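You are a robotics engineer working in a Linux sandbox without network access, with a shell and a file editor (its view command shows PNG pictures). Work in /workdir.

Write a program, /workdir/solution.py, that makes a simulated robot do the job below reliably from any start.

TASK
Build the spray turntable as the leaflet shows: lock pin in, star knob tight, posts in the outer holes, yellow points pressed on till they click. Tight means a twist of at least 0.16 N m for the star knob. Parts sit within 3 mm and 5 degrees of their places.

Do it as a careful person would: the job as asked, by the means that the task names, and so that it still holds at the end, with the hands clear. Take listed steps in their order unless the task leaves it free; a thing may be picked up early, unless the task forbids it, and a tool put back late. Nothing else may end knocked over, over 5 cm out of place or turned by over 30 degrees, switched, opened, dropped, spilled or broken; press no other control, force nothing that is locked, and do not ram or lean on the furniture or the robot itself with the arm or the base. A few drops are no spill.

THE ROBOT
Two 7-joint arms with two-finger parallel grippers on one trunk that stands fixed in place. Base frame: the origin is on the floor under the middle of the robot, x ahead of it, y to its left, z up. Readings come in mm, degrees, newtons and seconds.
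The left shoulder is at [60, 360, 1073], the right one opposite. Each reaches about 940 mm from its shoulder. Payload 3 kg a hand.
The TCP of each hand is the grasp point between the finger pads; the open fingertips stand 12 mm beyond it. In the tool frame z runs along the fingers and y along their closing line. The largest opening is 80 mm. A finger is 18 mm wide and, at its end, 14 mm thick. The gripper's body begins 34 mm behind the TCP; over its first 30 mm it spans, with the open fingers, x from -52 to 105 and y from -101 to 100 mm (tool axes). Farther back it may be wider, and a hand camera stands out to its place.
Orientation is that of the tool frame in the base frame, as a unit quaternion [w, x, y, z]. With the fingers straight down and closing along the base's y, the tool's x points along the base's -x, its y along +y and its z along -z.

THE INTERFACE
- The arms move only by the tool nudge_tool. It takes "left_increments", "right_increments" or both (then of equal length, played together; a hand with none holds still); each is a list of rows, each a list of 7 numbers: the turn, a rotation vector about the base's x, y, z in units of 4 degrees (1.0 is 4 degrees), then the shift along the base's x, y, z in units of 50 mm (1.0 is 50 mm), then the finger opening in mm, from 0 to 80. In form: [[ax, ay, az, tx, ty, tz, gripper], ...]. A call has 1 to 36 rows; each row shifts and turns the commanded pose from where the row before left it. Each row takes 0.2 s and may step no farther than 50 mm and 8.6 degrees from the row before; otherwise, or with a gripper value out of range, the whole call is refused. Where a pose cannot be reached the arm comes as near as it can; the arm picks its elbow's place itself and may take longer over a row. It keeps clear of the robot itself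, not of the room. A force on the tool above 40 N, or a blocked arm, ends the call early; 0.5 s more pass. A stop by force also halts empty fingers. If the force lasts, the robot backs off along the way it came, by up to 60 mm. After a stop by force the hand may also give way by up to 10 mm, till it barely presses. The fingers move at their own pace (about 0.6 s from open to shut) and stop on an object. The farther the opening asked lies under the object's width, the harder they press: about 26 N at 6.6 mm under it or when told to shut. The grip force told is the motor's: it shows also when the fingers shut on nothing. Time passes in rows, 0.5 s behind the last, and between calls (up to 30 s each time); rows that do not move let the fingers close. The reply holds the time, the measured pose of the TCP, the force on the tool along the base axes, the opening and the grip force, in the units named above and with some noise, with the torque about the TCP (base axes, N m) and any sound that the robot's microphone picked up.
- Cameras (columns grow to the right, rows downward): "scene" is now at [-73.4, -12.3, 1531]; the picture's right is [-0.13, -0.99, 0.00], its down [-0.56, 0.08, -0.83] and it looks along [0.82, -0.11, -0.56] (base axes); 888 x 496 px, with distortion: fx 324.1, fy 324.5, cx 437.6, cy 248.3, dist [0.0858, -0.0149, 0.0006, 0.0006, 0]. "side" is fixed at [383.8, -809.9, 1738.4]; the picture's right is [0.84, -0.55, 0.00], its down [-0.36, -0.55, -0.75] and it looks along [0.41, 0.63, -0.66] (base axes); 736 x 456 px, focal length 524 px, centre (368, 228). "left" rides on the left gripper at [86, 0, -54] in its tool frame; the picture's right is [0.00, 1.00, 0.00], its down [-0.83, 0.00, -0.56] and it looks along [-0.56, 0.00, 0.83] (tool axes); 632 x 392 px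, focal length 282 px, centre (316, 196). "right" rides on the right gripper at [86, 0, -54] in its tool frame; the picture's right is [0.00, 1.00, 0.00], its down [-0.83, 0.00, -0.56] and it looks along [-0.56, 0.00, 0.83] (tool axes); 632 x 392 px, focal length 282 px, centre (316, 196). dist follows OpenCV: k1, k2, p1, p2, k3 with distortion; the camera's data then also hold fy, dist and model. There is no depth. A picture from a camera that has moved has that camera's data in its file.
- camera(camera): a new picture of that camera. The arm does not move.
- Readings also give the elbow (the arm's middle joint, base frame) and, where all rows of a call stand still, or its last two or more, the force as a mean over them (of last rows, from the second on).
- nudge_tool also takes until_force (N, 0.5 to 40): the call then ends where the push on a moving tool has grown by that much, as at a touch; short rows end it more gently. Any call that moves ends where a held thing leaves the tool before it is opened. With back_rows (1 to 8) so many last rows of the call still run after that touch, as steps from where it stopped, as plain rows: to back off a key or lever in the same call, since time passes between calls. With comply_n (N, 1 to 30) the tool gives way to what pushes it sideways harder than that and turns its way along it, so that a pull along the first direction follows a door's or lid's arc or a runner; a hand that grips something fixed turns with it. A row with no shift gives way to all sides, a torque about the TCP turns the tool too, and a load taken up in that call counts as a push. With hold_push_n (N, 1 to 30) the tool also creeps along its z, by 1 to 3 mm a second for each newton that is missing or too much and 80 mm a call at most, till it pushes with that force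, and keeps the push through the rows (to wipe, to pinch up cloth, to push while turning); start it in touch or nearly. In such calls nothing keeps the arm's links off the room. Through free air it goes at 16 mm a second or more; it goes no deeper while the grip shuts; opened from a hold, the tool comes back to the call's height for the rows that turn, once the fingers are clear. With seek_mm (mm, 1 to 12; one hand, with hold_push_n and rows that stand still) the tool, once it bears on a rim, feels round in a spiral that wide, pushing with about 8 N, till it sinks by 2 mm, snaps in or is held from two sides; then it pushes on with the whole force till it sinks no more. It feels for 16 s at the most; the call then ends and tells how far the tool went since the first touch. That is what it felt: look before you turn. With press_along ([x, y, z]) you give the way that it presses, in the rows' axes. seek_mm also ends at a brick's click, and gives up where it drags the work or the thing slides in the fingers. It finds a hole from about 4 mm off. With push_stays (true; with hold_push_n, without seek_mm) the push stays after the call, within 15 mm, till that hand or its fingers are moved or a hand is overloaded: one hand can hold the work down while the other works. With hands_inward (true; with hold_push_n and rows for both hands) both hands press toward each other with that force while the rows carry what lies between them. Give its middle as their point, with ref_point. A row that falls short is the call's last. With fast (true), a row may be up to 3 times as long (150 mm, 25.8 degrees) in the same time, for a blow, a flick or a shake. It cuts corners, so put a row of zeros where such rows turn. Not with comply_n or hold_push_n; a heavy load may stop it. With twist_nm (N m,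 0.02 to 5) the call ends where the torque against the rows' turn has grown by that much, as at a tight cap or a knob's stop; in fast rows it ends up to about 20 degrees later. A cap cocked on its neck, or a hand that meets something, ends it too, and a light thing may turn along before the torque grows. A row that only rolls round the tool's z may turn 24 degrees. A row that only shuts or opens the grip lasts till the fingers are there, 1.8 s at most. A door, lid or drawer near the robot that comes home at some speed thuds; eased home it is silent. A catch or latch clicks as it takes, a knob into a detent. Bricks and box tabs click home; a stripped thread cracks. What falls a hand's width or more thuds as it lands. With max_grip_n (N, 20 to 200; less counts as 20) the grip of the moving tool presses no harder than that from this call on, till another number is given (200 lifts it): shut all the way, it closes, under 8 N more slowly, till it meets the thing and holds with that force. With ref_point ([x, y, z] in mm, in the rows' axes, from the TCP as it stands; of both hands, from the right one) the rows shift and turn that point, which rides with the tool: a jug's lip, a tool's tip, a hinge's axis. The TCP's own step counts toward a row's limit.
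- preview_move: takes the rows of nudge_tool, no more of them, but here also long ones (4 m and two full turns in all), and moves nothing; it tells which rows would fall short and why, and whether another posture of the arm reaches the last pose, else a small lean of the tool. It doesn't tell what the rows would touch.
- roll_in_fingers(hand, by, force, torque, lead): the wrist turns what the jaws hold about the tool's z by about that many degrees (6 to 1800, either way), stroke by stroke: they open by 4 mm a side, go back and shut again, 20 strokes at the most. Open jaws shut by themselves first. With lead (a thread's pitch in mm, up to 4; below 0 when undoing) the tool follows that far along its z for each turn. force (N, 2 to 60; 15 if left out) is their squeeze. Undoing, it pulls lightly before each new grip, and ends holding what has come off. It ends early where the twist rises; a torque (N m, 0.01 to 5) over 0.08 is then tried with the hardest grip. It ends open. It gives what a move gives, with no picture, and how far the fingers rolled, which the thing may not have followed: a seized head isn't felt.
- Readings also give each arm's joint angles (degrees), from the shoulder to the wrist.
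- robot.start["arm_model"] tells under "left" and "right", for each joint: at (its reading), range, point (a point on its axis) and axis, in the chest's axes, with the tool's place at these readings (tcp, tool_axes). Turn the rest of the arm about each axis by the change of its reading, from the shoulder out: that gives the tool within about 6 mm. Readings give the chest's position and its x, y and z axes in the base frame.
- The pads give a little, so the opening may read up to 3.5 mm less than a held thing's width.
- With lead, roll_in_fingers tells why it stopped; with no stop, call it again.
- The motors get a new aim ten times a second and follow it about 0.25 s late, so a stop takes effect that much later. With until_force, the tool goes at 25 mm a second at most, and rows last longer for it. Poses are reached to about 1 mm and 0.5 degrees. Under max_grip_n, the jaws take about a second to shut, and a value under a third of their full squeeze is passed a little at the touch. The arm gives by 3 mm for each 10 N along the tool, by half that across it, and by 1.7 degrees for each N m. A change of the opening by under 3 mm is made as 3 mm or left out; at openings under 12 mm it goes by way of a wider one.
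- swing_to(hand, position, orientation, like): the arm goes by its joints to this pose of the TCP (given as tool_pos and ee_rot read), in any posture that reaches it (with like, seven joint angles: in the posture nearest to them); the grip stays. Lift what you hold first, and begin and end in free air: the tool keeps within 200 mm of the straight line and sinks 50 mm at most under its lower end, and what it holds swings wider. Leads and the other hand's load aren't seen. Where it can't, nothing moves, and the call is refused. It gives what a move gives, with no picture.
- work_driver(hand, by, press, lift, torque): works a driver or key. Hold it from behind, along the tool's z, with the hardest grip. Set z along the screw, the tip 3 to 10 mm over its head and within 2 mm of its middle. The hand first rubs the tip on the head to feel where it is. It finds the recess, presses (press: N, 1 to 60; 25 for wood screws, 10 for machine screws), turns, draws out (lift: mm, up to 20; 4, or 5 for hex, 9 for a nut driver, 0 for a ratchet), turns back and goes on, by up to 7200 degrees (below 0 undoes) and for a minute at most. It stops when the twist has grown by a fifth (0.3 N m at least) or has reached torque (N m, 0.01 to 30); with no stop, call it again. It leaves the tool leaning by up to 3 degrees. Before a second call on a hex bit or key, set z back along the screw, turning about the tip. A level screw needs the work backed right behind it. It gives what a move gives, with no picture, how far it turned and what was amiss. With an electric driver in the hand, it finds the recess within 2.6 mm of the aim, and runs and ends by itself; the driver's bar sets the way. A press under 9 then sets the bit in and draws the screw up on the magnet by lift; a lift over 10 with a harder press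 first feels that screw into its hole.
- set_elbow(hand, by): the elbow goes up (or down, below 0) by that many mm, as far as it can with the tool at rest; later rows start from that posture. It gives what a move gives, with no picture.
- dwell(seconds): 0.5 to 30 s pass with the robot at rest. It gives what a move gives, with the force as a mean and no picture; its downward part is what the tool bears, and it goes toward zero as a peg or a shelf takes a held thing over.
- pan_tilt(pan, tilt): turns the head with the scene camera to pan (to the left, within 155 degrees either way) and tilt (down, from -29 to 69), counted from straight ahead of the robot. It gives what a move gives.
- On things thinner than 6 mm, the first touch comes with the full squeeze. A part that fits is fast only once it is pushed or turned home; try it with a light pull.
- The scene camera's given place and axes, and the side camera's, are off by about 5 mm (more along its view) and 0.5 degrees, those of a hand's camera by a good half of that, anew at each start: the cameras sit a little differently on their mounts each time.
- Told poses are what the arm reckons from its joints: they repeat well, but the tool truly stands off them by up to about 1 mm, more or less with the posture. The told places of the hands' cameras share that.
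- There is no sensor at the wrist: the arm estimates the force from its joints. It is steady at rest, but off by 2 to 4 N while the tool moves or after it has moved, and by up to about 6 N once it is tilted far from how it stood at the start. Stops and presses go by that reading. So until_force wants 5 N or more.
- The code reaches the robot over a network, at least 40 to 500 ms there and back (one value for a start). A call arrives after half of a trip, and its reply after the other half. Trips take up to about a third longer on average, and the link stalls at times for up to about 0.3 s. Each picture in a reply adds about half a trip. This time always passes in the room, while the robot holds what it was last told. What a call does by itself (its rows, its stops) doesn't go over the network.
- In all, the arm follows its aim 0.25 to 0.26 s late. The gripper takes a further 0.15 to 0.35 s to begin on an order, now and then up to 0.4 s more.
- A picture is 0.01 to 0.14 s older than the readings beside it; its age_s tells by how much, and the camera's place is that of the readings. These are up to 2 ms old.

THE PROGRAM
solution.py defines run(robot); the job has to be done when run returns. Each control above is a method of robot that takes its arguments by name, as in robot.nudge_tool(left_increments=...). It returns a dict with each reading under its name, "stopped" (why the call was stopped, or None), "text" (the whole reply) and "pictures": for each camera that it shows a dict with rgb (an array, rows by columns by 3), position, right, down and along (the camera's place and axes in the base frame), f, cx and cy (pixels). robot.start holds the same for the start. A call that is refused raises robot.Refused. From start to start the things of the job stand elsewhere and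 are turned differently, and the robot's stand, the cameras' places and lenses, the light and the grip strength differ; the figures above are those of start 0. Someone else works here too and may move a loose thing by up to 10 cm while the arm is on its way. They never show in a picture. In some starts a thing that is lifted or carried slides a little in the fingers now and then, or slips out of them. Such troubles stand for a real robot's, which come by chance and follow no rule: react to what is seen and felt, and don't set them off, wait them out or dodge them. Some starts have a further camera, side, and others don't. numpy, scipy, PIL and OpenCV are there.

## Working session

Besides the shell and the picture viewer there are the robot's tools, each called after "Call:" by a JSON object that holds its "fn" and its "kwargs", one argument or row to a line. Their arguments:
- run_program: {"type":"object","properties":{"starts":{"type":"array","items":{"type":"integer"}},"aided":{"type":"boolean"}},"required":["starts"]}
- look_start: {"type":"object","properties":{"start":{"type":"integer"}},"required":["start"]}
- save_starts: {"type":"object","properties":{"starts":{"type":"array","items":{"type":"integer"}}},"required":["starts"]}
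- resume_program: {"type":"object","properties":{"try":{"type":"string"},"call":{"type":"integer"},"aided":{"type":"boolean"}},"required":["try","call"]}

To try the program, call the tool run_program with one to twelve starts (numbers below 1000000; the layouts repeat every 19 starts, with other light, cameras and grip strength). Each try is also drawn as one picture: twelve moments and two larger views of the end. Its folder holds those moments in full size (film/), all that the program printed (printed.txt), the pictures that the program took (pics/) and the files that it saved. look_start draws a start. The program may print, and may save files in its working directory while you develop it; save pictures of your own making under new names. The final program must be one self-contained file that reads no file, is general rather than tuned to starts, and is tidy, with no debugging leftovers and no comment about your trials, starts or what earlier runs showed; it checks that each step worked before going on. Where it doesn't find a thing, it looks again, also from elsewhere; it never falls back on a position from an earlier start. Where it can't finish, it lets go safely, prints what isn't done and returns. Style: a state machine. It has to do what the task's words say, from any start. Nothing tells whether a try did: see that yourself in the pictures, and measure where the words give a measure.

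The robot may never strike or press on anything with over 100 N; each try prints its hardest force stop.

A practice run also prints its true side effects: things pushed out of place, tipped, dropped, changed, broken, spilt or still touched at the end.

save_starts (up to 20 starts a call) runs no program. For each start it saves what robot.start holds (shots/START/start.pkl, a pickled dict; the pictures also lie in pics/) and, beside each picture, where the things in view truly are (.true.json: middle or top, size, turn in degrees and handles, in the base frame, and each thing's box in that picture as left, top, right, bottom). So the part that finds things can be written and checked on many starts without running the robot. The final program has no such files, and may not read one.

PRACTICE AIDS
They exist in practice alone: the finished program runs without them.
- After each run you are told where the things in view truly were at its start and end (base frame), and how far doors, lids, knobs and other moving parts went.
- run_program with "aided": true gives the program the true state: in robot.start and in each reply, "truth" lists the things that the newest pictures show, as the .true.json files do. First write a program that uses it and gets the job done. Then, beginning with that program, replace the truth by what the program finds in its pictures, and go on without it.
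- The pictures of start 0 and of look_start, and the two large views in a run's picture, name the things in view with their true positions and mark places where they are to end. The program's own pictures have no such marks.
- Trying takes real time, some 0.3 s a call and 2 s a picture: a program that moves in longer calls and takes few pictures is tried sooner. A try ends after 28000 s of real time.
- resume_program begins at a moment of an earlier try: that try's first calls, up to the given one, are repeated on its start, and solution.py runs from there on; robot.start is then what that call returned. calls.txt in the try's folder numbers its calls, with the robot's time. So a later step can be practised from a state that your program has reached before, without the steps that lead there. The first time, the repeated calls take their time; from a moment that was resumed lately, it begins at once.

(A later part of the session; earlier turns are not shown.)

View /workdir/pics/a.png

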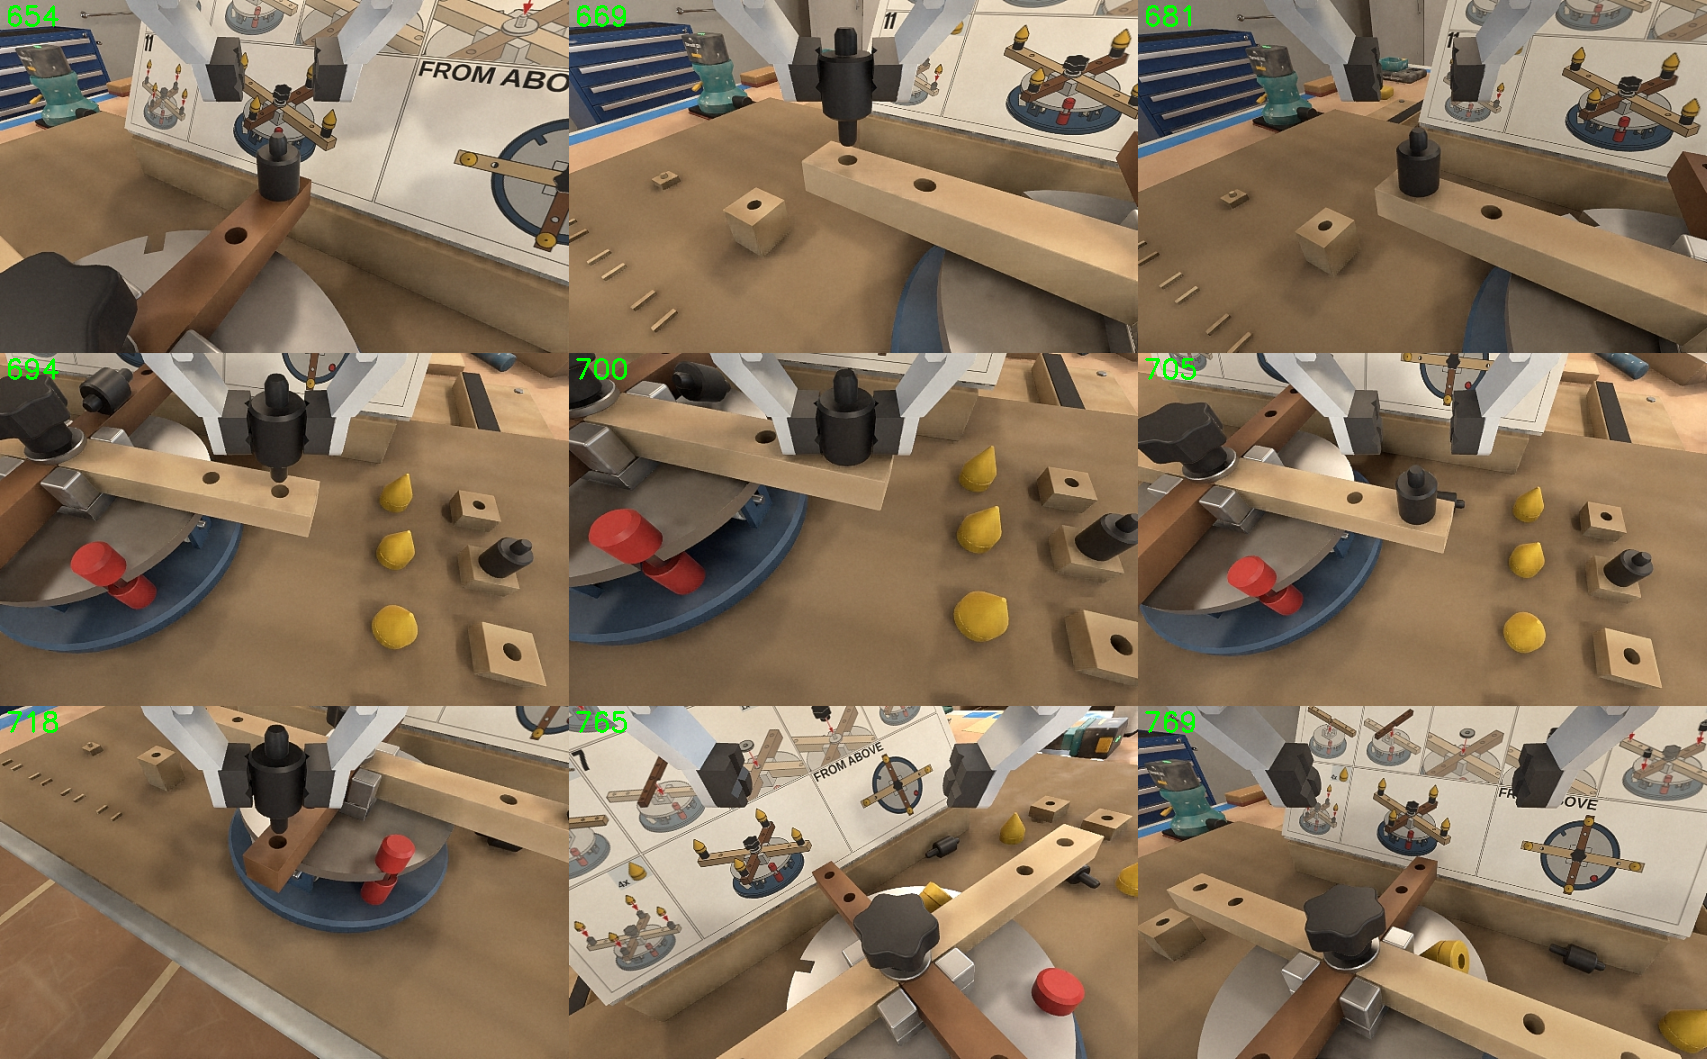

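```bash
cd /workdir && wc -l src/*.py && cat src/70_job.py
```

```text
   109 src/10_geometry.py
   156 src/20_shape.py
   267 src/30_kit.py
    42 src/35_hand.py
   135 src/40_vision.py
   113 src/45_finding.py
   285 src/47_search.py
   150 src/50_room.py
   214 src/55_plan.py
   126 src/60_arm.py
   673 src/70_job.py
  2270 total
# ----------------------------------------------------------------------------
# The job, as a state machine: each state is a method that returns the next one
# ----------------------------------------------------------------------------

class GiveUp(Exception):
    """The job cannot be finished."""


class Job:
    MOST_TRIES, MOST_KNOCKS, MOST_TROUBLES = 14, 4, 40
    SEEN = 0.28

    def __init__(self, robot):
        self.robot = robot
        self.arms = [Arm(robot, "left"), Arm(robot, "right")]
        self.workers = []  # the arms whose cameras have seen the base
        self.parts, self.stands, self.steps = [], [], leaflet_steps(None)
        self.arm = self.base = None
        self.bench = None  # the base's pose at the start; the board and the leaflet are counted from it
        self.step = self.part = self.move = None
        self.held = None  # the held part's pose in the tool
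        self.seat = self.goal = None  # as the hand's camera last showed them
        self.spot = None  # where trouble last arose
        self.grasps = []  # poses of the tool tried for this step
        self.surveys = self.inspections = self.troubles = self.knocks = self.presses = 0

    def run(self):
        state = self.find_base
        while state:
            try:
                state = state()
            except (Trouble, self.robot.Refused) as trouble:
                print(f"{state.__name__}: {trouble}")
                self.troubles += 1
                if self.troubles > self.MOST_TROUBLES + 3:
                    break
                state = self.finish if self.troubles > self.MOST_TROUBLES or not self.arm else self.recover
            except GiveUp as reason:
                print(f"giving up: {reason}")
                state = self.finish
        left = [step.name for step in self.steps if step.part is None]
        print("not done: " + "; ".join(left) if left else "the turntable is built")

    # --- what is known of the bench ------------------------------------------

    def things(self, but=()):
        parts = [(part.kind.shape, part.pose) for part in self.parts if part not in but]
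        return [(LEAFLET, self.bench)] + self.stands + parts

    def room(self, but=()):
        return Room(self.bench, self.things(but))

    def loose(self, kind):
        return [part for part in self.parts if part.kind is kind and part.host is None]

    def missing(self, kind):
        return sum(step.kind is kind and step.part is None for step in self.steps) - len(self.loose(kind))

    def mount(self, step, part, place):
        """Counts a step as done; place is its seat as seen together with the part."""
        turned = 0 if part.kind.is_round else yaw_of(inverse(place) @ part.pose)
        part.host, part.local, step.part = step.host.part, step.home @ turn(z=turned), part
        self.grasps, self.presses = [], 0
        print(f"done: {step.name}")

    def unmount(self, step):
        """Counts a step, and those that rest on it, as not done; their parts have to be found again."""
        for undone in [other for other in self.steps if other.host is step and other.part] + [step]:
            self.parts.remove(undone.part)
            undone.part = None

    def is_screwed_on(self, part):
        return part is not None and part.kind is KNOB and any(step.threaded for step in self.steps)

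    def sight_host(self, views, host, cargo=()):
        """The host's pose as these pictures show it, or None; its own turn is kept."""
        around = self.things([host, self.part]) + list(cargo)
        may_turn = host is not self.base and not host.kind.is_round
        spread, starts = (1, 1, 0.1, 0.01, 0.01, may_turn + 0.01), grid(rz=(-1.5, 0, 1.5) if may_turn else (0,))
        pose, share = refine(views, host.kind.shape, host.pose, spread, around, starts=starts)
        if share < self.SEEN or gap(pose, host.pose) > 8:
            return None
        if may_turn:
            host.local = host.local @ turn(z=wrap(yaw_of(pose) - yaw_of(host.pose)))
        return pose

    def sight_held(self, view):
        """Updates the held part's pose in the tool; False if it is not seen there.

        A small shift along the line of sight alone is put down to blur.
        """
        shape, pose, around = self.part.kind.shape, view.tool @ self.held, self.things([self.part])
        found, share = refine([view], shape, pose, (0.5, 0.5, 0.5, 0.2, 1, 0.2), around, view.tool, (4,) + FINE)
        near, far = grid((-4, 0, 4), z=(-4, 0, 4), ry=(-8, 0, 8)), grid((-8, 0, 8), z=(-6, 0, 6), ry=range(-40, 41, 10))
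        for starts, enough in ((near, 0.7), (far, 0.45)):
            if share < enough:
                slid = refine([view], shape, pose, (5, 0.5, 5, 0.5, 10, 0.5), around, view.tool, starts=starts)
                plainly = share < 0.45 or np.linalg.norm(carry(slid[0] - pose, shape.corners()), axis=1).max() > 3
                found, share = slid if plainly and slid[1] > max(1.15 * share, share + 0.08, 0.44) else (found, share)
        ray, moved = unit(view.tool[:3, 3] - view.pose[:3, 3]), carry(found - pose, inverse(self.held)[:3, 3])
        if np.linalg.norm(np.cross(moved, ray)) < 1.5 and abs(moved @ ray) < 4:
            found = shift(*-(moved @ ray) * ray) @ found
        if share > self.SEEN:
            self.held = inverse(view.tool) @ found
        return share > self.SEEN

    def pushed_base(self, views):
        """The base's pose if the pictures show that it has been pushed or turned, else None."""
        views = [view for view in views if view.inside(view.project(self.base.middle), 20)][-3:]
        built = [part for part in self.parts if part is self.base or part.host and part.kind is not PLATTER]
        shape = merged([(part.kind.shape, part.pose) for part in built], self.base.pose, edges=True)
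        around, pose = self.things(built), self.base.pose
        best = pose, refine(views, shape, pose, (0.3, 0.3, 0.3, 0.01, 0.01, 0.1), around, pose, FINE)[1]
        lost = best[1] < self.SEEN + 0.1
        far, askew = (range(-24, 25, 12), range(-30, 31, 5)) if lost else ((0,), (-4, 0, 4))
        for spread, starts in ((0.01, grid(far, far)), (4, grid(far[1:-1] or far, far[1:-1] or far, rz=askew))):
            found = refine(views, shape, pose, LEVEL[:5] + (spread,), around, pose, (12,) + WIDE, starts)
            best = found if found[1] > max(best[1] + 0.05, self.SEEN) else best
        return None if alike(BASE, best[0], pose, 2, 1.5) else best[0]

    def planner_in_hand(self):
        """A planner for the held part, with the grip as it is now."""
        grip = Grip(inverse(self.held), self.move.grip.width)
        return Planner([self.arm], self.room([self.part]), self.part.kind, [grip])

    # --- ways of the arms ----------------------------------------------------

    def park(self, arm):
        spot = arm.reach.shoulder + (330, 0.2 * arm.reach.shoulder[1], 240)
        pose = shift(*spot) @ leaning(heading(spot - arm.reach.shoulder), (0, 0))
        if gap(arm.aim, pose) > 30 and self.base:
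            arm.travel(self.room(), pose)
        elif gap(arm.aim, pose) > 30:
            arm.glide(raised(pose, max(arm.aim[2, 3] - pose[2, 3], 0)), 30.0)
        if arm.is_wound_up():
            arm.unwind()

    def look_at(self, arm, target, yaw, distance, opening=80):
        if arm.is_wound_up():
            self.park(arm)
        room = self.room()
        pose, _ = viewpoints(arm.reach, room, target, yaw, distance)
        arm.travel(room, pose, opening)
        arm.play([], still=1)
        return arm.look()

    def look_around(self, target, yaws, distance):
        """Pictures of a point from these yaws, counted from the bench's, by the arm that has it easiest."""
        self.use(min(self.workers, key=lambda arm: self.strain_of_look(arm, target, distance) - (arm is self.arm) / 2))
        return [self.look_at(self.arm, target, yaw_of(self.bench) + yaw, distance) for yaw in yaws]

    def strain_of_look(self, arm, target, distance):
        return viewpoints(arm.reach, self.room(), target, heading(target - arm.reach.shoulder), distance)[1]

    def use(self, arm):
        """Makes way for an arm."""
        if arm is not self.arm:
            self.park(self.arms[1 - self.arms.index(arm)])
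            self.arm = arm
        if arm.is_wound_up():
            self.park(arm)

    # --- states: finding -----------------------------------------------------

    def find_base(self):
        def pictures():
            yield self.robot.start["pictures"]
            for arm in self.arms:
                self.park(arm)
            for pan, tilt in itertools.product((0, -40, 40, -80, 80), (35, 55)):
                self.robot.pan_tilt(pan=pan, tilt=tilt)
                yield self.robot.camera(camera="scene")["pictures"]

        for some in pictures():
            pose = spot_base([View(picture) for picture in some.values()])
            if pose is not None:
                self.base, self.bench = Part(BASE, pose), pose
                self.parts, self.steps = [self.base], leaflet_steps(self.base)
                return self.find_cameras
        raise GiveUp("the blue base is nowhere in view")

    def find_cameras(self):
        """Finds how the hands' cameras sit and where exactly the base is; an arm that is too far off stays parked."""
        for arm, sway in itertools.product(self.arms[::-1], (0, 20, -20)):
            target = carry(self.base.pose, 25 * UP)
            easiest = min(self.strain_of_look(other, target, 230) for other in self.arms)
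            if arm.mount is not None or self.strain_of_look(arm, target, 230) > easiest + 2.5:
                continue
            self.use(arm)
            out = heading(target - arm.reach.shoulder) + sway
            plan = ((0, 320, 80), (65, 240, 80), (0, 230, 30), (-65, 240, 55))
            shots = [(self.look_at(arm, target, out + yaw, far, opening), arm.width) for yaw, far, opening in plan]
            mount, pose, share = calibrate(shots, self.base.pose)
            if share > self.SEEN + 0.05:
                seen_before = any(other.mount is not None for other in self.arms)
                self.base.local, arm.mount = blend(pose, self.base.pose, 0.5 * seen_before), mount
            elif (pose := spot_base([view for view, _ in shots])) is not None:
                self.base.local = pose
            self.bench = self.base.pose
        self.workers = [arm for arm in self.arms if arm.mount is not None]
        if not self.workers:
            raise GiveUp("the hands' cameras do not show the base")
        return self.survey

    def survey(self):
        """Looks for the loose parts: round the spot of the last trouble, and without one or often, all over."""
        sway = (0, 25, -25, 45, -45)[self.surveys % 5]
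        self.surveys += 1
        spot, self.spot, self.part = self.spot, None, None
        views = [] if spot is None else self.look_around(spot, (sway / 2 - 55, sway / 2, sway / 2 + 55), 250)
        for side in (1, -1) if spot is None or self.step.tries % 4 == 3 else ():
            spots = [(50, 320, -20), (-30, 310, 0), (0, 230, 25)] + [(0, 70, -30), (-40, 70, 40)] * (self.surveys > 1)
            for x, y, yaw in spots:
                views += self.look_around(carry(self.bench, (x, y * side, 10)), [yaw * side + sway], 280)
        if self.surveys > 1 and self.pushed_base(views) is not None:
            self.follow_base()
        self.recognise(views)
        lost = any(self.missing(kind) for kind in KINDS)
        return self.survey if lost and (spot is not None or self.surveys == 1) else self.choose

    def follow_base(self):
        """Looks whether the base has been pushed or turned on the board."""
        pose = self.pushed_base(self.look_around(self.base.middle, (-50, 0, 50), 270))
        self.base.local = self.base.pose if pose is None else pose
        return self.choose

    def recognise(self, views):
        """Brings the list of loose parts up to date."""
        before = [part for part in self.parts if part is not self.base and part.host is None]
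        search = Search(views, self.bench, self.things(before))
        for part in before:
            in_doubt = search.shows(part.middle) and not self.is_screwed_on(part)
            found = search.confirm(part.kind, part.pose) if in_doubt else Find(1.0, part.pose)
            if found:
                search.accept(part.kind, found)
                part.local = found.pose
            else:
                self.parts.remove(part)
        for kind in KINDS:
            for step in self.steps:
                if step.kind is kind and step.begun and step.part is None and step.host.part and self.missing(kind):
                    self.note(kind, search.at_seat(kind, step.final))
            self.note(kind, search.find(kind, self.missing(kind)))

    def note(self, kind, finds):
        for found in finds:
            self.parts.append(Part(kind, found.pose))
            stand = raised(found.pose, -kind.raised)
            if found.on_stand and all(gap(stand, other) > 15 for _, other in self.stands):
                self.stands.append((kind.stand, stand))
            if kind is ROLLER and self.surveys == 1:
                self.stands.append((CHOCKS, shift(*found.pose[:2, 3], self.bench[2, 3])))

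    def choose(self):
        """Takes the next step of the leaflet and plans a move for it; of like parts, one that fell goes first."""
        self.part = self.held = None
        self.step = first = next((step for step in self.steps if step.part is None), None)
        if first is None:
            return self.inspect
        first.tries, self.knocks = first.tries + 1, 0
        if first.tries > self.MOST_TRIES:
            raise GiveUp(f"{first.name} did not work in {self.MOST_TRIES} tries")
        steps = [step for step in self.steps if step.kind is first.kind and step.part is None]
        parts = self.loose(first.kind)
        planners = {part: Planner(self.workers, self.room([part]), part.kind, tried=self.grasps) for part in parts}
        for step, part in itertools.product(steps, parts):
            to_secure = step.kind in (KNOB, CONE) and not step.secured
            if not to_secure and step.holds(part.pose, 2.5):
                self.mount(step, part, step.final)
                return self.choose
            if step.kind is CONE and step.holds(part.pose, 4.5):
                self.step, self.part = step, part
                return self.click
            if step.kind is KNOB and step.holds(part.pose, 11):
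                seat = planners[part].seat(step, np.inf, part.pose)
                self.step, self.part, self.move = step, part, planners[part].cheapest(seat, [seat])
                return self.approach if self.move.arm else self.survey
< truncated lines 291-394 >
...    if gap(arm.tool, over) < 3 and np.linalg.norm(rotation_between(arm.tool, over)) < 3:
                across = (0, -1.2, 1.2, -2.2, 2.2)[self.knocks] * unit(over[:3, 0] * (1, 1, 0))
                arm.settle(shift(*across) @ over)
                return self.line_up if kind is PIN else self.insert
            arm.settle(raised(over, 4), 0.7)
            view = arm.look()
            self.sight_held(view)
        raise Trouble(f"the {kind.name} does not come to rest over its seat")

    def line_up(self):
        """Dips the pin into the platter's notch and draws that over the socket; the platter turns freely."""
        arm, platter = self.arm, next(part for part in self.parts if part.kind is PLATTER)
        around = self.things([platter, self.part]) + [(PIN.shape, arm.tool @ self.held)]
        seen, share = refine([arm.look()], PLATTER.shape, platter.pose, (1, 1, 0.1, 0.01, 0.01, 3), around,
                             starts=grid(rz=range(-44, 45, 4)))
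        spindle, socket = self.base.pose[:3, 3], self.goal[:3, 3]
        off = wrap(yaw_of(seen) - yaw_of(self.base.pose), 180) * (share > self.SEEN)
        home, dip = self.goal @ inverse(self.held), 19

        def tool(angle, height):
            return shift(*carry(about(spindle, angle), socket) - socket + height * UP) @ home

        arm.settle(tool(off + (0, 1.5, -1.5, 3, -3)[self.knocks], PIN.lead + 6))
        for force in (8, 11):
            if not arm.lower(home[2, 3] + dip, force):
                break
        if arm.tool[2, 3] - home[2, 3] > dip + 3:
            arm.seek(5)
        short = arm.tool[2, 3] - home[2, 3]
        if short > dip + 3:
            return self.miss(short)
        platter.local = turn(z=-wrap(yaw_of(platter.local), 180)) @ platter.local
        if short > dip - 6:
            arm.glide(raised(arm.aim, dip - short), 3.0)
            arm.play([tool(angle, dip) for angle in np.linspace(off, 0, int(abs(off) / 1.5) + 2)[1:]])
            arm.settle(tool(0, dip), 0.5)
        return self.insert

    def insert(self):
        """Lowers the part until it touches; where that is too early, feels for the way in."""
        arm, kind = self.arm, self.part.kind
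        home = self.goal @ inverse(self.held)
        drop = self.goal[2, 3] - self.seat[2, 3]
        for force, beyond in ((8, kind.beyond), (13, kind.beyond + 2)):
            arm.lower(home[2, 3] - beyond * (drop < 0.5), force)
            short = arm.tool[2, 3] - home[2, 3]
            if short < kind.slack or abs(short + drop - kind.lead) < 2.5:
                break
        if (short > kind.slack or kind.catches) and "snap" not in arm.sounds:
            arm.seek(4 + (self.knocks > 1) if short > kind.slack else 2)
        self.step.secured = kind is CONE and "snap" in arm.sounds
        if self.step.secured:
            return self.release
        self.sight_held(arm.look())
        short = (arm.tool @ self.held)[2, 3] - self.goal[2, 3]
        if short > kind.slack + 1 and short + drop > kind.drop + 1:
            return self.miss(short + drop)
        if kind.catches:
            arm.settle(raised(home, arm.tool[2, 3] - home[2, 3]), 0.6)
        return self.tighten if kind is KNOB else self.release

    def miss(self, short):
        """Lifts a part that stopped short of its seat, for another try."""
        arm, kind = self.arm, self.part.kind
        print(f"the {kind.name} stopped {short:.1f} mm short of its seat")
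        arm.glide(raised(arm.aim, max(kind.lead + 10 - short, 5)), 5.0)
        self.knocks += 1
        if self.knocks > self.MOST_KNOCKS:
            raise Trouble(f"the {kind.name} does not go home")
        return self.align

    def stroke_range(self, spindle):
        """The angles, counted from where the hand is, between which it can turn about the spindle."""
        arm, room = self.arm, self.room([self.part])
        angles = np.arange(-180, 121, 10)
        tools = np.array([about(spindle, angle) @ arm.tool for angle in angles])
        spare = crowding(room, tools, self.move.grip.width + OPEN_BY - LET_GO_BY, LET_GO_BY)
        hard = angles[arm.reach.strain(tools, room) + spare >= OUT_OF_REACH]
        low, high = hard[hard < 0].max(initial=-190) + 10, hard[hard > 0].min(initial=130) - 10
        high = high // STROKE * STROKE
        return max(-STROKE * max(-low // STROKE, 1), high - 180), high

    def tighten(self):
        """Screws the knob down until it resists with well over the twist asked for.

        The hand aims too low while it turns: pressed on the board, the light base does not turn along.
        """
        arm, width, start, press = self.arm, self.move.grip.width, self.arm.tool, 6.0
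        spindle = (start @ self.held + self.seat)[:3, 3] / 2
        to_go = max(360 * (start @ self.held - self.step.final)[2, 3] / THREAD_PITCH, 0)
        low, high = self.stroke_range(spindle)
        angle = turned = 0.0

        def tool(to, lower=0.0):
            sunk = THREAD_PITCH / 360 * min(turned + max(angle - to, 0), to_go)
            return about(spindle, to) @ raised(start, -sunk - lower)

        def way(to, step, lower=0.0):
            return [tool(a, lower) for a in np.linspace(angle, to, math.ceil(abs(to - angle) / step) + 1)]

        for _ in range(120):
            end, loaded = min(low, angle - 20), -np.inf
            if arm.play([tool(angle, press / 2), *way(end, 6, press), tool(end)], twist_nm=0.45):
                end = angle - 100 + wrap(heading(arm.tool[:3, 1]) - heading(start[:3, 1]) - angle + 100) - 5
                arm.play([tool(end, press)], still=2)
                loaded = arm.reading("wrist_torque")[2]
                arm.play([tool(end + 1)])
            angle, turned, on_tips = end, turned + angle - end, arm.width > 37.5
            arm.open(width + OPEN_BY)
            resisting = loaded - arm.reading("wrist_torque")[2]
            if resisting > 0.35:
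                print(f"the knob holds against {resisting:.2f} N m")
                self.step.secured = self.step.threaded = turned > to_go - 900
                return self.release
            if turned > to_go + 1600:
                break
            lobes = angle + on_tips * STROKE / 2
            back = max(lobes + (high + 10 - lobes) // STROKE * STROKE, angle)
            arm.play(way(back, 7.5)[1:-1])
            arm.settle(tool(back), 0.7)
            angle, self.step.threaded = back, False
            arm.shut(width, leeway=3)
            self.step.threaded, self.part.local = turned > 540 or to_go < 1500, arm.tool @ self.held
        self.step.threaded = False
        raise Trouble("the knob does not get tight")

    def click(self):
        """Presses the point on with a fingertip until it snaps; one that is silent under two firm presses was home.

        It is not gripped meanwhile: that would wedge its post in the hole, and make it jump when let go.
        """
        planner = Planner(self.workers, self.room([self.part]), CONE)
        arm, tool = planner.press(carry(self.part.pose, POINT_HEIGHT * UP), self.arm)
        self.use(arm)
        arm.travel(self.room(), raised(tool, 12), 0)
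        arm.settle(raised(tool, 4), 0.7)
        arm.play([], still=2)
        arm.sounds, rest, firm = "", arm.reading("contact_force")[2], False
        for _ in range(20):
            arm.glide(raised(arm.aim, -2), still=2)
            firm = arm.reading("contact_force")[2] - rest > 29
            if firm or "snap" in arm.sounds or arm.tool[2, 3] < tool[2, 3] - 8:
                break
        arm.glide(raised(tool, 12), 2.5)
        arm.open(CONE.width + LET_GO_BY)
        self.presses += firm
        self.step.secured = "snap" in arm.sounds or self.presses > 1
        if not firm and not self.step.secured:
            raise Trouble("the point is not felt under the finger")
        return self.verify

    def set_down(self):
        arm = self.arm
        planned = self.held
        self.sight_held(arm.look())
        tool = self.move.goal @ inverse(self.held)
        if self.room([self.part]).lift(tool, hand_points(round(arm.width), 0, 3))[0] > 0:
            tool = self.move.goal @ inverse(planned)
        arm.settle(raised(tool, max(arm.aim[2, 3] - tool[2, 3], 14)), 0.6)
        for force in (7, 11):
            arm.lower(tool[2, 3] - 4, force)
            if arm.tool[2, 3] < tool[2, 3] + 4:
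                break
        self.move.goal = arm.tool @ self.held
        return self.release

    def release(self):
        """Takes the push off before it lets go, so that nothing springs back."""
        arm, part = self.arm, self.part
        part.local = self.move.goal
        if arm.load:
            arm.glide(raised(arm.aim, max(arm.tool[2, 3] - arm.aim[2, 3], 0)), 1.2, still=1)
            arm.open(self.move.grip.width + LET_GO_BY)
        self.held = None
        arm.glide(raised(arm.aim, 15), 5.0)
        arm.glide(raised(arm.aim, LOOK_FROM - 20), still=2)
        if self.move.step:
            return self.verify
        self.spot = part.middle
        return self.survey

    def verify(self):
        """Checks in a picture that the part sits in its seat."""
        part, step = self.part, self.step
        views = [self.arm.look()]
        host = self.sight_host(views, step.host.part, [(part.kind.shape, step.final)])
        place = step.final if host is None else host @ step.home
        around = [(shape, place @ inverse(step.final) @ pose) for shape, pose in self.things([part])]
        starts = grid(rz=range(-28, 29, 4) if part.kind in (KNOB, PLATTER) else (0,))
        pose, share = refine(views, part.kind.shape, place, (0.3, 0.3, 2, 1, 1, 3), around, place, starts=starts)
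        part.local = step.final @ inverse(place) @ pose
        seen = share > self.SEEN + 0.07
        if part.kind is CONE and not step.secured and seen and step.holds(part.pose, 4.5):
            return self.click
        home = seen and step.holds(part.pose, 2.5) or self.is_screwed_on(part)
        if not home or part.kind in (KNOB, CONE) and not step.secured:
            self.parts.remove(part)
            raise Trouble(f"the {part.kind.name} is not seen to be home")
        self.mount(step, part, step.final)
        return self.follow_base if part.kind is KNOB else self.choose

    # --- states: trouble and the end -------------------------------------------

    def recover(self):
        """Frees the hand after trouble, and has the bench looked at again."""
        arm, part = self.arm, self.part
        on_thread = part is not None and part.kind is KNOB and self.held is not None and self.step.holds(
            arm.tool @ self.held, 9)
        if arm.load and not on_thread:
            return self.put_away
        if part is not None:
            self.spot = part.middle if self.held is None else arm.tool[:3, 3]
            self.spot = np.r_[self.spot[:2], self.bench[2, 3] + 20]
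            if part in self.parts and not self.is_screwed_on(part):
                self.parts.remove(part)
        self.part = self.held = None
        if arm.opening == 0:
            arm.open(arm.width + LET_GO_BY)
        rises = [raised(arm.aim, rise) for rise in (40, 25, 10)]
        strains = arm.reach.strain(rises, self.room(), 713)
        arm.glide(rises[np.maximum(strains, OUT_OF_REACH).argmin()], 6.0, until_force=15)
        return self.survey if self.workers else self.find_cameras

    def put_away(self):
        """Plans to lay a held part back or on the board; if the way to such a spot has just failed, right here."""
        arm, kind, move, planner = self.arm, self.part.kind, self.move, self.planner_in_hand()
        now, back = arm.tool @ self.held, self.grasps[-1] @ self.held
        as_it_is = shift(*-now[:3, 3]) @ now
        as_it_is = raised(as_it_is, -carry(as_it_is, kind.shape.corners())[:, 2].min())
        if move.step is None:
            move.goal = shift(*now[:2, 3], self.bench[2, 3]) @ as_it_is
            return self.set_down
        as_it_was = alike(kind, back, self.part.pose, 6, 5) and not self.has_fallen(self.part)
        options = [(0, self.part.pose) if as_it_was else (OUT_OF_REACH + 20, back)]
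        for penalty, rests in ((0, kind.rests[:1]), (8, [as_it_is]), (16, [raised(as_it_is, 6)])):
            for place in () if as_it_was else free_places(planner.room, kind, rests):
                station = planner.station(place, np.inf, LET_GO_BY)
                options.append((station.costs[0, 0] + penalty, station.poses[0, 0]))
        move.step, move.goal = None, min(options, key=lambda option: option[0])[1]
        return self.carry

    def drag(self):
        """Draws a part that no grasp suits into the open, under the tips of the shut fingers."""
        part, room = self.part, self.room()
        arm, start, end = Planner(self.workers, self.room([part]), part.kind, tried=self.grasps).drag(part.pose)
        print(f"no grasp suits the {part.kind.name} as it lies")
        self.spot = part.middle
        self.parts.remove(part)
        if arm:
            self.use(arm)
            self.grasps.append(start)
            arm.travel(room, raised(start, 7) @ shift(z=-WAY_IN), 0)
            arm.settle(raised(start, 7) @ shift(z=-WAY_IN), 1.0)
            if not arm.glide(raised(start, 7), 4.0, until_force=12):
                arm.settle(raised(start, 7), 0.7)
                arm.glide(raised(start, -4), 1.0, until_force=6)
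                arm.glide(raised(end, arm.aim[2, 3] - end[2, 3] - 1.5), 3.0, until_force=15)
                arm.glide(raised(arm.aim, 8), 3.0)
            arm.glide(arm.aim @ shift(z=-WAY_IN), 6.0)
        return self.survey

    def inspect(self):
        """Looks the finished turntable over; a point that is not in its seat is looked for and put on again."""
        self.inspections += 1
        views = self.look_around(carry(self.base.pose, 90 * UP), (-50, 0, 50), 290)

        def in_place(step):
            around, starts = self.things([step.part]), grid((-4, 0, 4), (-4, 0, 4))
            pose, share = refine(views, step.kind.shape, step.final, (2, 2, 1, 1, 1, 1), around, starts=starts)
            return share > self.SEEN and alike(step.kind, pose, step.final, 9, 8)

        for step in self.steps if self.inspections < 3 else ():
            if step.kind is CONE and not in_place(step):
                print(f"{step.name}: it is not seen there any more")
                self.unmount(step)
                if not in_place(step.host):
                    self.unmount(step.host)
                return self.survey
        return self.finish

    def finish(self):
        """Lets go of anything still held, on whatever lies under it, and draws the hands back."""
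        for arm in self.arms:
            if arm.load:
                arm.load = 0.0
                arm.glide(raised(arm.aim, self.bench[2, 3] - arm.aim[2, 3]), 3.0, until_force=8)
            if arm.opening == 0:
                arm.open(arm.width + LET_GO_BY)
            self.park(arm)


def run(robot):
    Job(robot).run()
```

```bash
cd /workdir && cat src/45_finding.py
```

```text
# ----------------------------------------------------------------------------
# Finding things
# ----------------------------------------------------------------------------

# Bounds on log brightness, log red/green and log blue/green, counted from the board's.
COLOURS = {
    "white": ((0.2, 9), (-0.3, -0.07), (0.1, 0.32)),
    "steel": ((-0.45, 9), (-0.25, -0.04), (0.08, 0.3)),
    "black": ((-9, -0.3), (-0.2, 0.03), (0.06, 0.32)),
    "bronze": ((-9, 9), (0.2, 9), (-9, -0.2)),
    "red": ((-9, 9), (0.42, 9), (-0.1, 9)),
    "yellow": ((-9, 9), (-0.15, 0.17), (-9, -0.42)),
    "beech": ((0.27, 9), (-0.11, 0.07), (-0.1, 0.1)),
    "walnut": ((-9, 9), (0.045, 0.36), (-0.33, 0.17)),
}
LOOK_ALIKE = {colour: group for group in (("white", "steel", "black"), ("bronze", "red", "yellow", "beech", "walnut"))
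              for colour in group}
LEVEL = (3, 3, 0.01, 0.01, 0.01, 4)
FINE, WIDE = (3, 2, 2, 1.5), (8, 6, 4, 3, 2, 2)


def colours_of(view):
    logs = np.log(cv2.GaussianBlur(view.rgb, (0, 0), 0.8) + 6)
    return np.dstack([logs.mean(2), logs[..., 0] - logs[..., 1], logs[..., 2] - logs[..., 1]])


def merged(things, frame=SAME, edges=False):
    """One shape, in the frame, from (shape, pose) pairs."""
    whole = Shape()
    for shape, pose in things:
        whole.add(shape, inverse(frame) @ pose, edges)
    return whole


def refine(views, shape, pose, spread, around=(), frame=None, reaches=WIDE, starts=((0, 0, 0, 0, 0, 0),)):
    """The pose fitted to the pictures and the share of its edges seen; spread and starts count in the frame.

    Of several pictures, each may have been taken a little askew.
    """
    corners = carry(pose, shape.corners())
    middle = (corners.min(0) + corners.max(0)) / 2
    frame = shift(*middle) if frame is None else frame
    local, screen = inverse(frame) @ pose, merged(around)
    askew = np.zeros(2 * len(views) if len(views) > 1 else 0)
    sights = []
    for i, view in enumerate(views):
        def place(v, to=inverse(view.pose) @ frame, own=slice(6 + 2 * i, 8 + 2 * i)):
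            return turn(*v[own]) @ to @ twist(v[:6]) @ local

        near = screen.near_line(view.pose[:3, 3], middle, np.linalg.norm(corners - middle, axis=1).max() + 10)
        sights.append((view, shape, place, [(near, inverse(view.pose))]))
    starts, spread = [np.r_[start, askew] for start in starts], np.r_[spread, askew + 0.12]
    if len(starts) > 5:
        starts = sorted(starts, key=lambda start: -fit(sights, start, spread, reaches[:1])[2])[:3]
    values, share, _ = max((fit(sights, start, spread, reaches) for start in starts), key=lambda result: result[2])
    return frame @ twist(values[:6]) @ local, share * math.exp(-(np.abs(values[6:]).max(initial=0) / 0.6) ** 4)


def base_guesses(view):
    """Poses of the base that blue discs with a red spot suggest."""
    _, red, blue = np.moveaxis(colours_of(view), 2, 0)
    eye = view.pose[:3, 3]
    for bound in (-0.1, 0.05, 0.2, 0.35):
        mask = cv2.morphologyEx(np.uint8(blue - red > bound), cv2.MORPH_OPEN, np.ones((3, 3)))
        for contour in cv2.findContours(mask, cv2.RETR_EXTERNAL, cv2.CHAIN_APPROX_SIMPLE)[0]:
            hull = cv2.convexHull(contour)
            if cv2.contourArea(contour) < 300:
                continue
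            within = cv2.fillConvexPoly(np.zeros_like(mask), hull, 1) > 0
            redness = np.where(within, red - np.median(red[within]), 0)
            flat = view.on_level(np.argwhere(within)[:, ::-1], eye[2] - 1)
            radii = 2 * np.sqrt(np.linalg.eigvalsh(np.cov(flat[:, :2].T)))
            if redness.max() < 0.45 or radii[0] < 0.7 * radii[1]:
                continue
            middle = eye + (flat.mean(0) - eye) * BASE_RADIUS / radii[0]
            spot = np.argwhere(redness > 0.75 * redness.max()).mean(0)[::-1]
            socket = view.on_level(spot, middle[2] + 15) - middle
            if 40 < np.linalg.norm(socket[:2]) < 105 and 0 < middle[2] and np.linalg.norm(middle - eye) < 2000:
                yield shift(*(middle - UP * BASE_TOP)) @ turn(z=heading(socket) - 225)


def spot_base(views):
    """The best pose of the base that any one of the pictures gives, or None."""
    fits = [refine([view], BASE.shape, guess, (20, 20, 20, 0.01, 0.01, 10), starts=grid(rz=(-8, 0, 8)))
            for view in views for guess in base_guesses(view)]
    pose, share = max(fits, key=lambda found: found[1], default=(None, 0))
    return pose if share > 0.38 else None


def calibrate(shots, base):
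    """A hand camera's mount and the base's pose, from (view, opening) pairs that show the base and the fingers.

    The third result is the share of the base's edges in the picture that agrees least.
    """
    def in_hand(v):
        return inverse(CAMERA @ twist(v[:6]))

    fingers = [(view, fingers_shape(opening), in_hand, ()) for view, opening in shots]
    spread = [3, 3, 4, 0.01, 0.01, 0.01]
    rough = max((fit(fingers, start, spread, (10, 7, 4, 2)) for start in grid((-2.5, 2.5), (-2.5, 2.5), (-4, 4))),
                key=lambda result: result[1])[0]
    offsets = []
    for view, _ in shots:
        view.pose = view.told @ twist(rough)
        seen, _ = refine([view], BASE.shape, base, (9, 9, 9, 0.01, 0.01, 4), reaches=(12,) + WIDE,
                         starts=grid((-12, 0, 12), (-12, 0, 12)))
        offsets.append([*(seen - base)[:3, 3], wrap(yaw_of(seen) - yaw_of(base))])
    base = nudged(base, *np.median(offsets, axis=0))
    sights = [(view, BASE.shape, lambda v, told=view.told: inverse(told @ twist(v[:6])) @ nudged(base, *v[6:]), ())
              for view, _ in shots]
    values = fit(sights + fingers, [*rough, 0, 0, 0, 0], [2, 2, 2, 0.5, 0.5, 0.5, 3, 3, 3, 2], (6, 4, 3) + FINE)[0]
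    share = min(fit([sight], values, np.full(10, 0.1), (2, 2))[1] for sight in sights)
    return twist(values[:6]), nudged(base, *values[6:]), share
```

```bash
cd /workdir && sed -n 288,400p src/70_job.py
```

```text
        return self.drag if parts else self.survey

    def has_fallen(self, part):
        upright = abs(part.pose[2, 2]) < 0.2 if part.kind is ROLLER else part.pose[2, 2] > 0.98
        return not upright or gap(part.pose, self.base.pose) < BASE_RADIUS + 60

    # --- states: bringing a part to its seat -----------------------------------

    def approach(self):
        """Looks at the part once more from just above it."""
        arm, part, move = self.move.arm, self.part, self.move
        self.use(arm)
        part.local, self.seat = move.source, self.step.place
        tool, opening = part.pose @ move.grip.pose, move.grip.width + OPEN_BY
        if self.room([part]).lift(tool, hand_points(opening, 1, 2.5))[0] > 0:
            opening = move.grip.width + LET_GO_BY
        if move.step and part.kind is PLATTER:
            arm.travel(self.room(), raised(move.goal @ move.grip.pose, part.kind.lead + 10), opening)
            host = self.sight_host([arm.look()], self.base, [(part.kind.shape, part.pose)])
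            self.seat = self.seat if host is None else host @ self.step.seat
        arm.travel(self.room(), raised(tool, LOOK_FROM), opening)
        views, around = [arm.look()], self.things([part])
        if self.is_screwed_on(part):
            pose, _ = refine(views, KNOB.shape, part.pose, (0.5, 0.5, 1, 0.01, 0.01, 9), around, starts=KNOB.doubts)
        elif merged(around).hides(views[0].pose[:3, 3], carry(part.pose, part.kind.shape.skin(0, 5))).mean() > 0.6:
            pose = part.pose
        else:
            pose, share = refine(views, part.kind.shape, part.pose, LEVEL, around, starts=grid((-3, 0, 3), (-3, 0, 3)))
            if share < self.SEEN + (0.07 if self.step.tries < 3 else -0.03):
                raise Trouble(f"the {part.kind.name} is not where it was")
        part.local = pose
        return self.grasp

    def grasp(self):
        arm, part = self.arm, self.part
        tool = part.pose @ self.move.grip.pose
        self.grasps.append(tool)
        between_fingers = UP - tool[2, 1] * tool[:3, 1]
        arm.settle(shift(*between_fingers * (arm.aim[2, 3] - tool[2, 3])) @ tool, 0.7)
        for force in (9, 12):
            if not arm.glide(raised(tool, 0.5), 4.0, until_force=force):
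                break
        if arm.tool[2, 3] - tool[2, 3] > 3.5:
            raise Trouble("the fingers met something on the way down")
        arm.settle(raised(tool, max(arm.aim[2, 3] - tool[2, 3] - 0.5, 0)), 0.5)
        leeway, self.step.threaded = 3 * self.is_screwed_on(part), False
        arm.shut(self.move.grip.width, leeway)
        self.held = inverse(self.move.grip.pose)
        return self.tighten if part.kind is KNOB and self.step.holds(part.pose, 11) else self.carry

    def carry(self):
        """Keeps the part higher than any loose one is tall: they may not all be where they were seen."""
        arm, shape = self.arm, self.part.kind.shape

        def aloft(tool):
            lowest = carry(tool @ self.held, shape.corners())[:, 2].min()
            return raised(tool, max(self.bench[2, 3] + TALLEST - lowest, 0))

        arm.glide(raised(arm.aim, 12), 4.0)
        arm.travel(self.room([self.part]), aloft(self.move.goal @ inverse(self.held)),
                   cargo=carry(self.held, shape.skin(10, 6)), start=aloft(arm.aim))
        return self.align if self.move.step else self.set_down

    def align(self):
        """Sees the part in the fingers and its seat in one picture, and brings the one over the other."""
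        arm, kind, step, move = self.arm, self.part.kind, self.step, self.move
        step.begun, view = True, arm.look()
        if not self.sight_held(view):
            arm.glide(raised(arm.aim, 35), still=2)
            view = arm.look()
            if not self.sight_held(view):
                raise Trouble(f"the {kind.name} is not seen in the fingers")
        for _ in range(4):
            slid = move.grip.pose @ self.held
            far, tilt = np.linalg.norm(slid[:3, 3]), np.linalg.norm(rotation_between(SAME, slid))
            if far > 4 or tilt > 6:
                planner = self.planner_in_hand()
                seat = planner.seat(step, np.inf)
                if np.isfinite(seat.costs[0, 0]):
                    move.grip, move.goal = planner.grips[0], seat.poses[0, 0]
                    return self.carry
                if far > 8 or tilt > 12:
                    raise Trouble(f"the {kind.name} has slid too far in the fingers")
                self.held[:3, :3] = move.grip.pose[:3, :3].T
            relative, host = inverse(step.place) @ move.goal, None
            if kind is not PLATTER:
                host = self.sight_host([view], step.host.part, [(kind.shape, view.tool @ self.held)])
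            if host is None and kind is CONE and self.knocks:
                self.unmount(step.host)
                raise Trouble("the post is not seen in its hole")
            self.seat = self.seat if host is None else host @ step.seat
            self.goal = self.seat @ relative
            over = raised(self.goal, self.seat[2, 3] + kind.lead + 6 - self.goal[2, 3]) @ inverse(self.held)
            if gap(arm.tool, over) < 3 and np.linalg.norm(rotation_between(arm.tool, over)) < 3:
                across = (0, -1.2, 1.2, -2.2, 2.2)[self.knocks] * unit(over[:3, 0] * (1, 1, 0))
                arm.settle(shift(*across) @ over)
                return self.line_up if kind is PIN else self.insert
            arm.settle(raised(over, 4), 0.7)
            view = arm.look()
            self.sight_held(view)
        raise Trouble(f"the {kind.name} does not come to rest over its seat")

    def line_up(self):
        """Dips the pin into the platter's notch and draws that over the socket; the platter turns freely."""
        arm, platter = self.arm, next(part for part in self.parts if part.kind is PLATTER)
        around = self.things([platter, self.part]) + [(PIN.shape, arm.tool @ self.held)]
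        seen, share = refine([arm.look()], PLATTER.shape, platter.pose, (1, 1, 0.1, 0.01, 0.01, 3), around,
                             starts=grid(rz=range(-44, 45, 4)))
        spindle, socket = self.base.pose[:3, 3], self.goal[:3, 3]
        off = wrap(yaw_of(seen) - yaw_of(self.base.pose), 180) * (share > self.SEEN)
        home, dip = self.goal @ inverse(self.held), 19

        def tool(angle, height):
```

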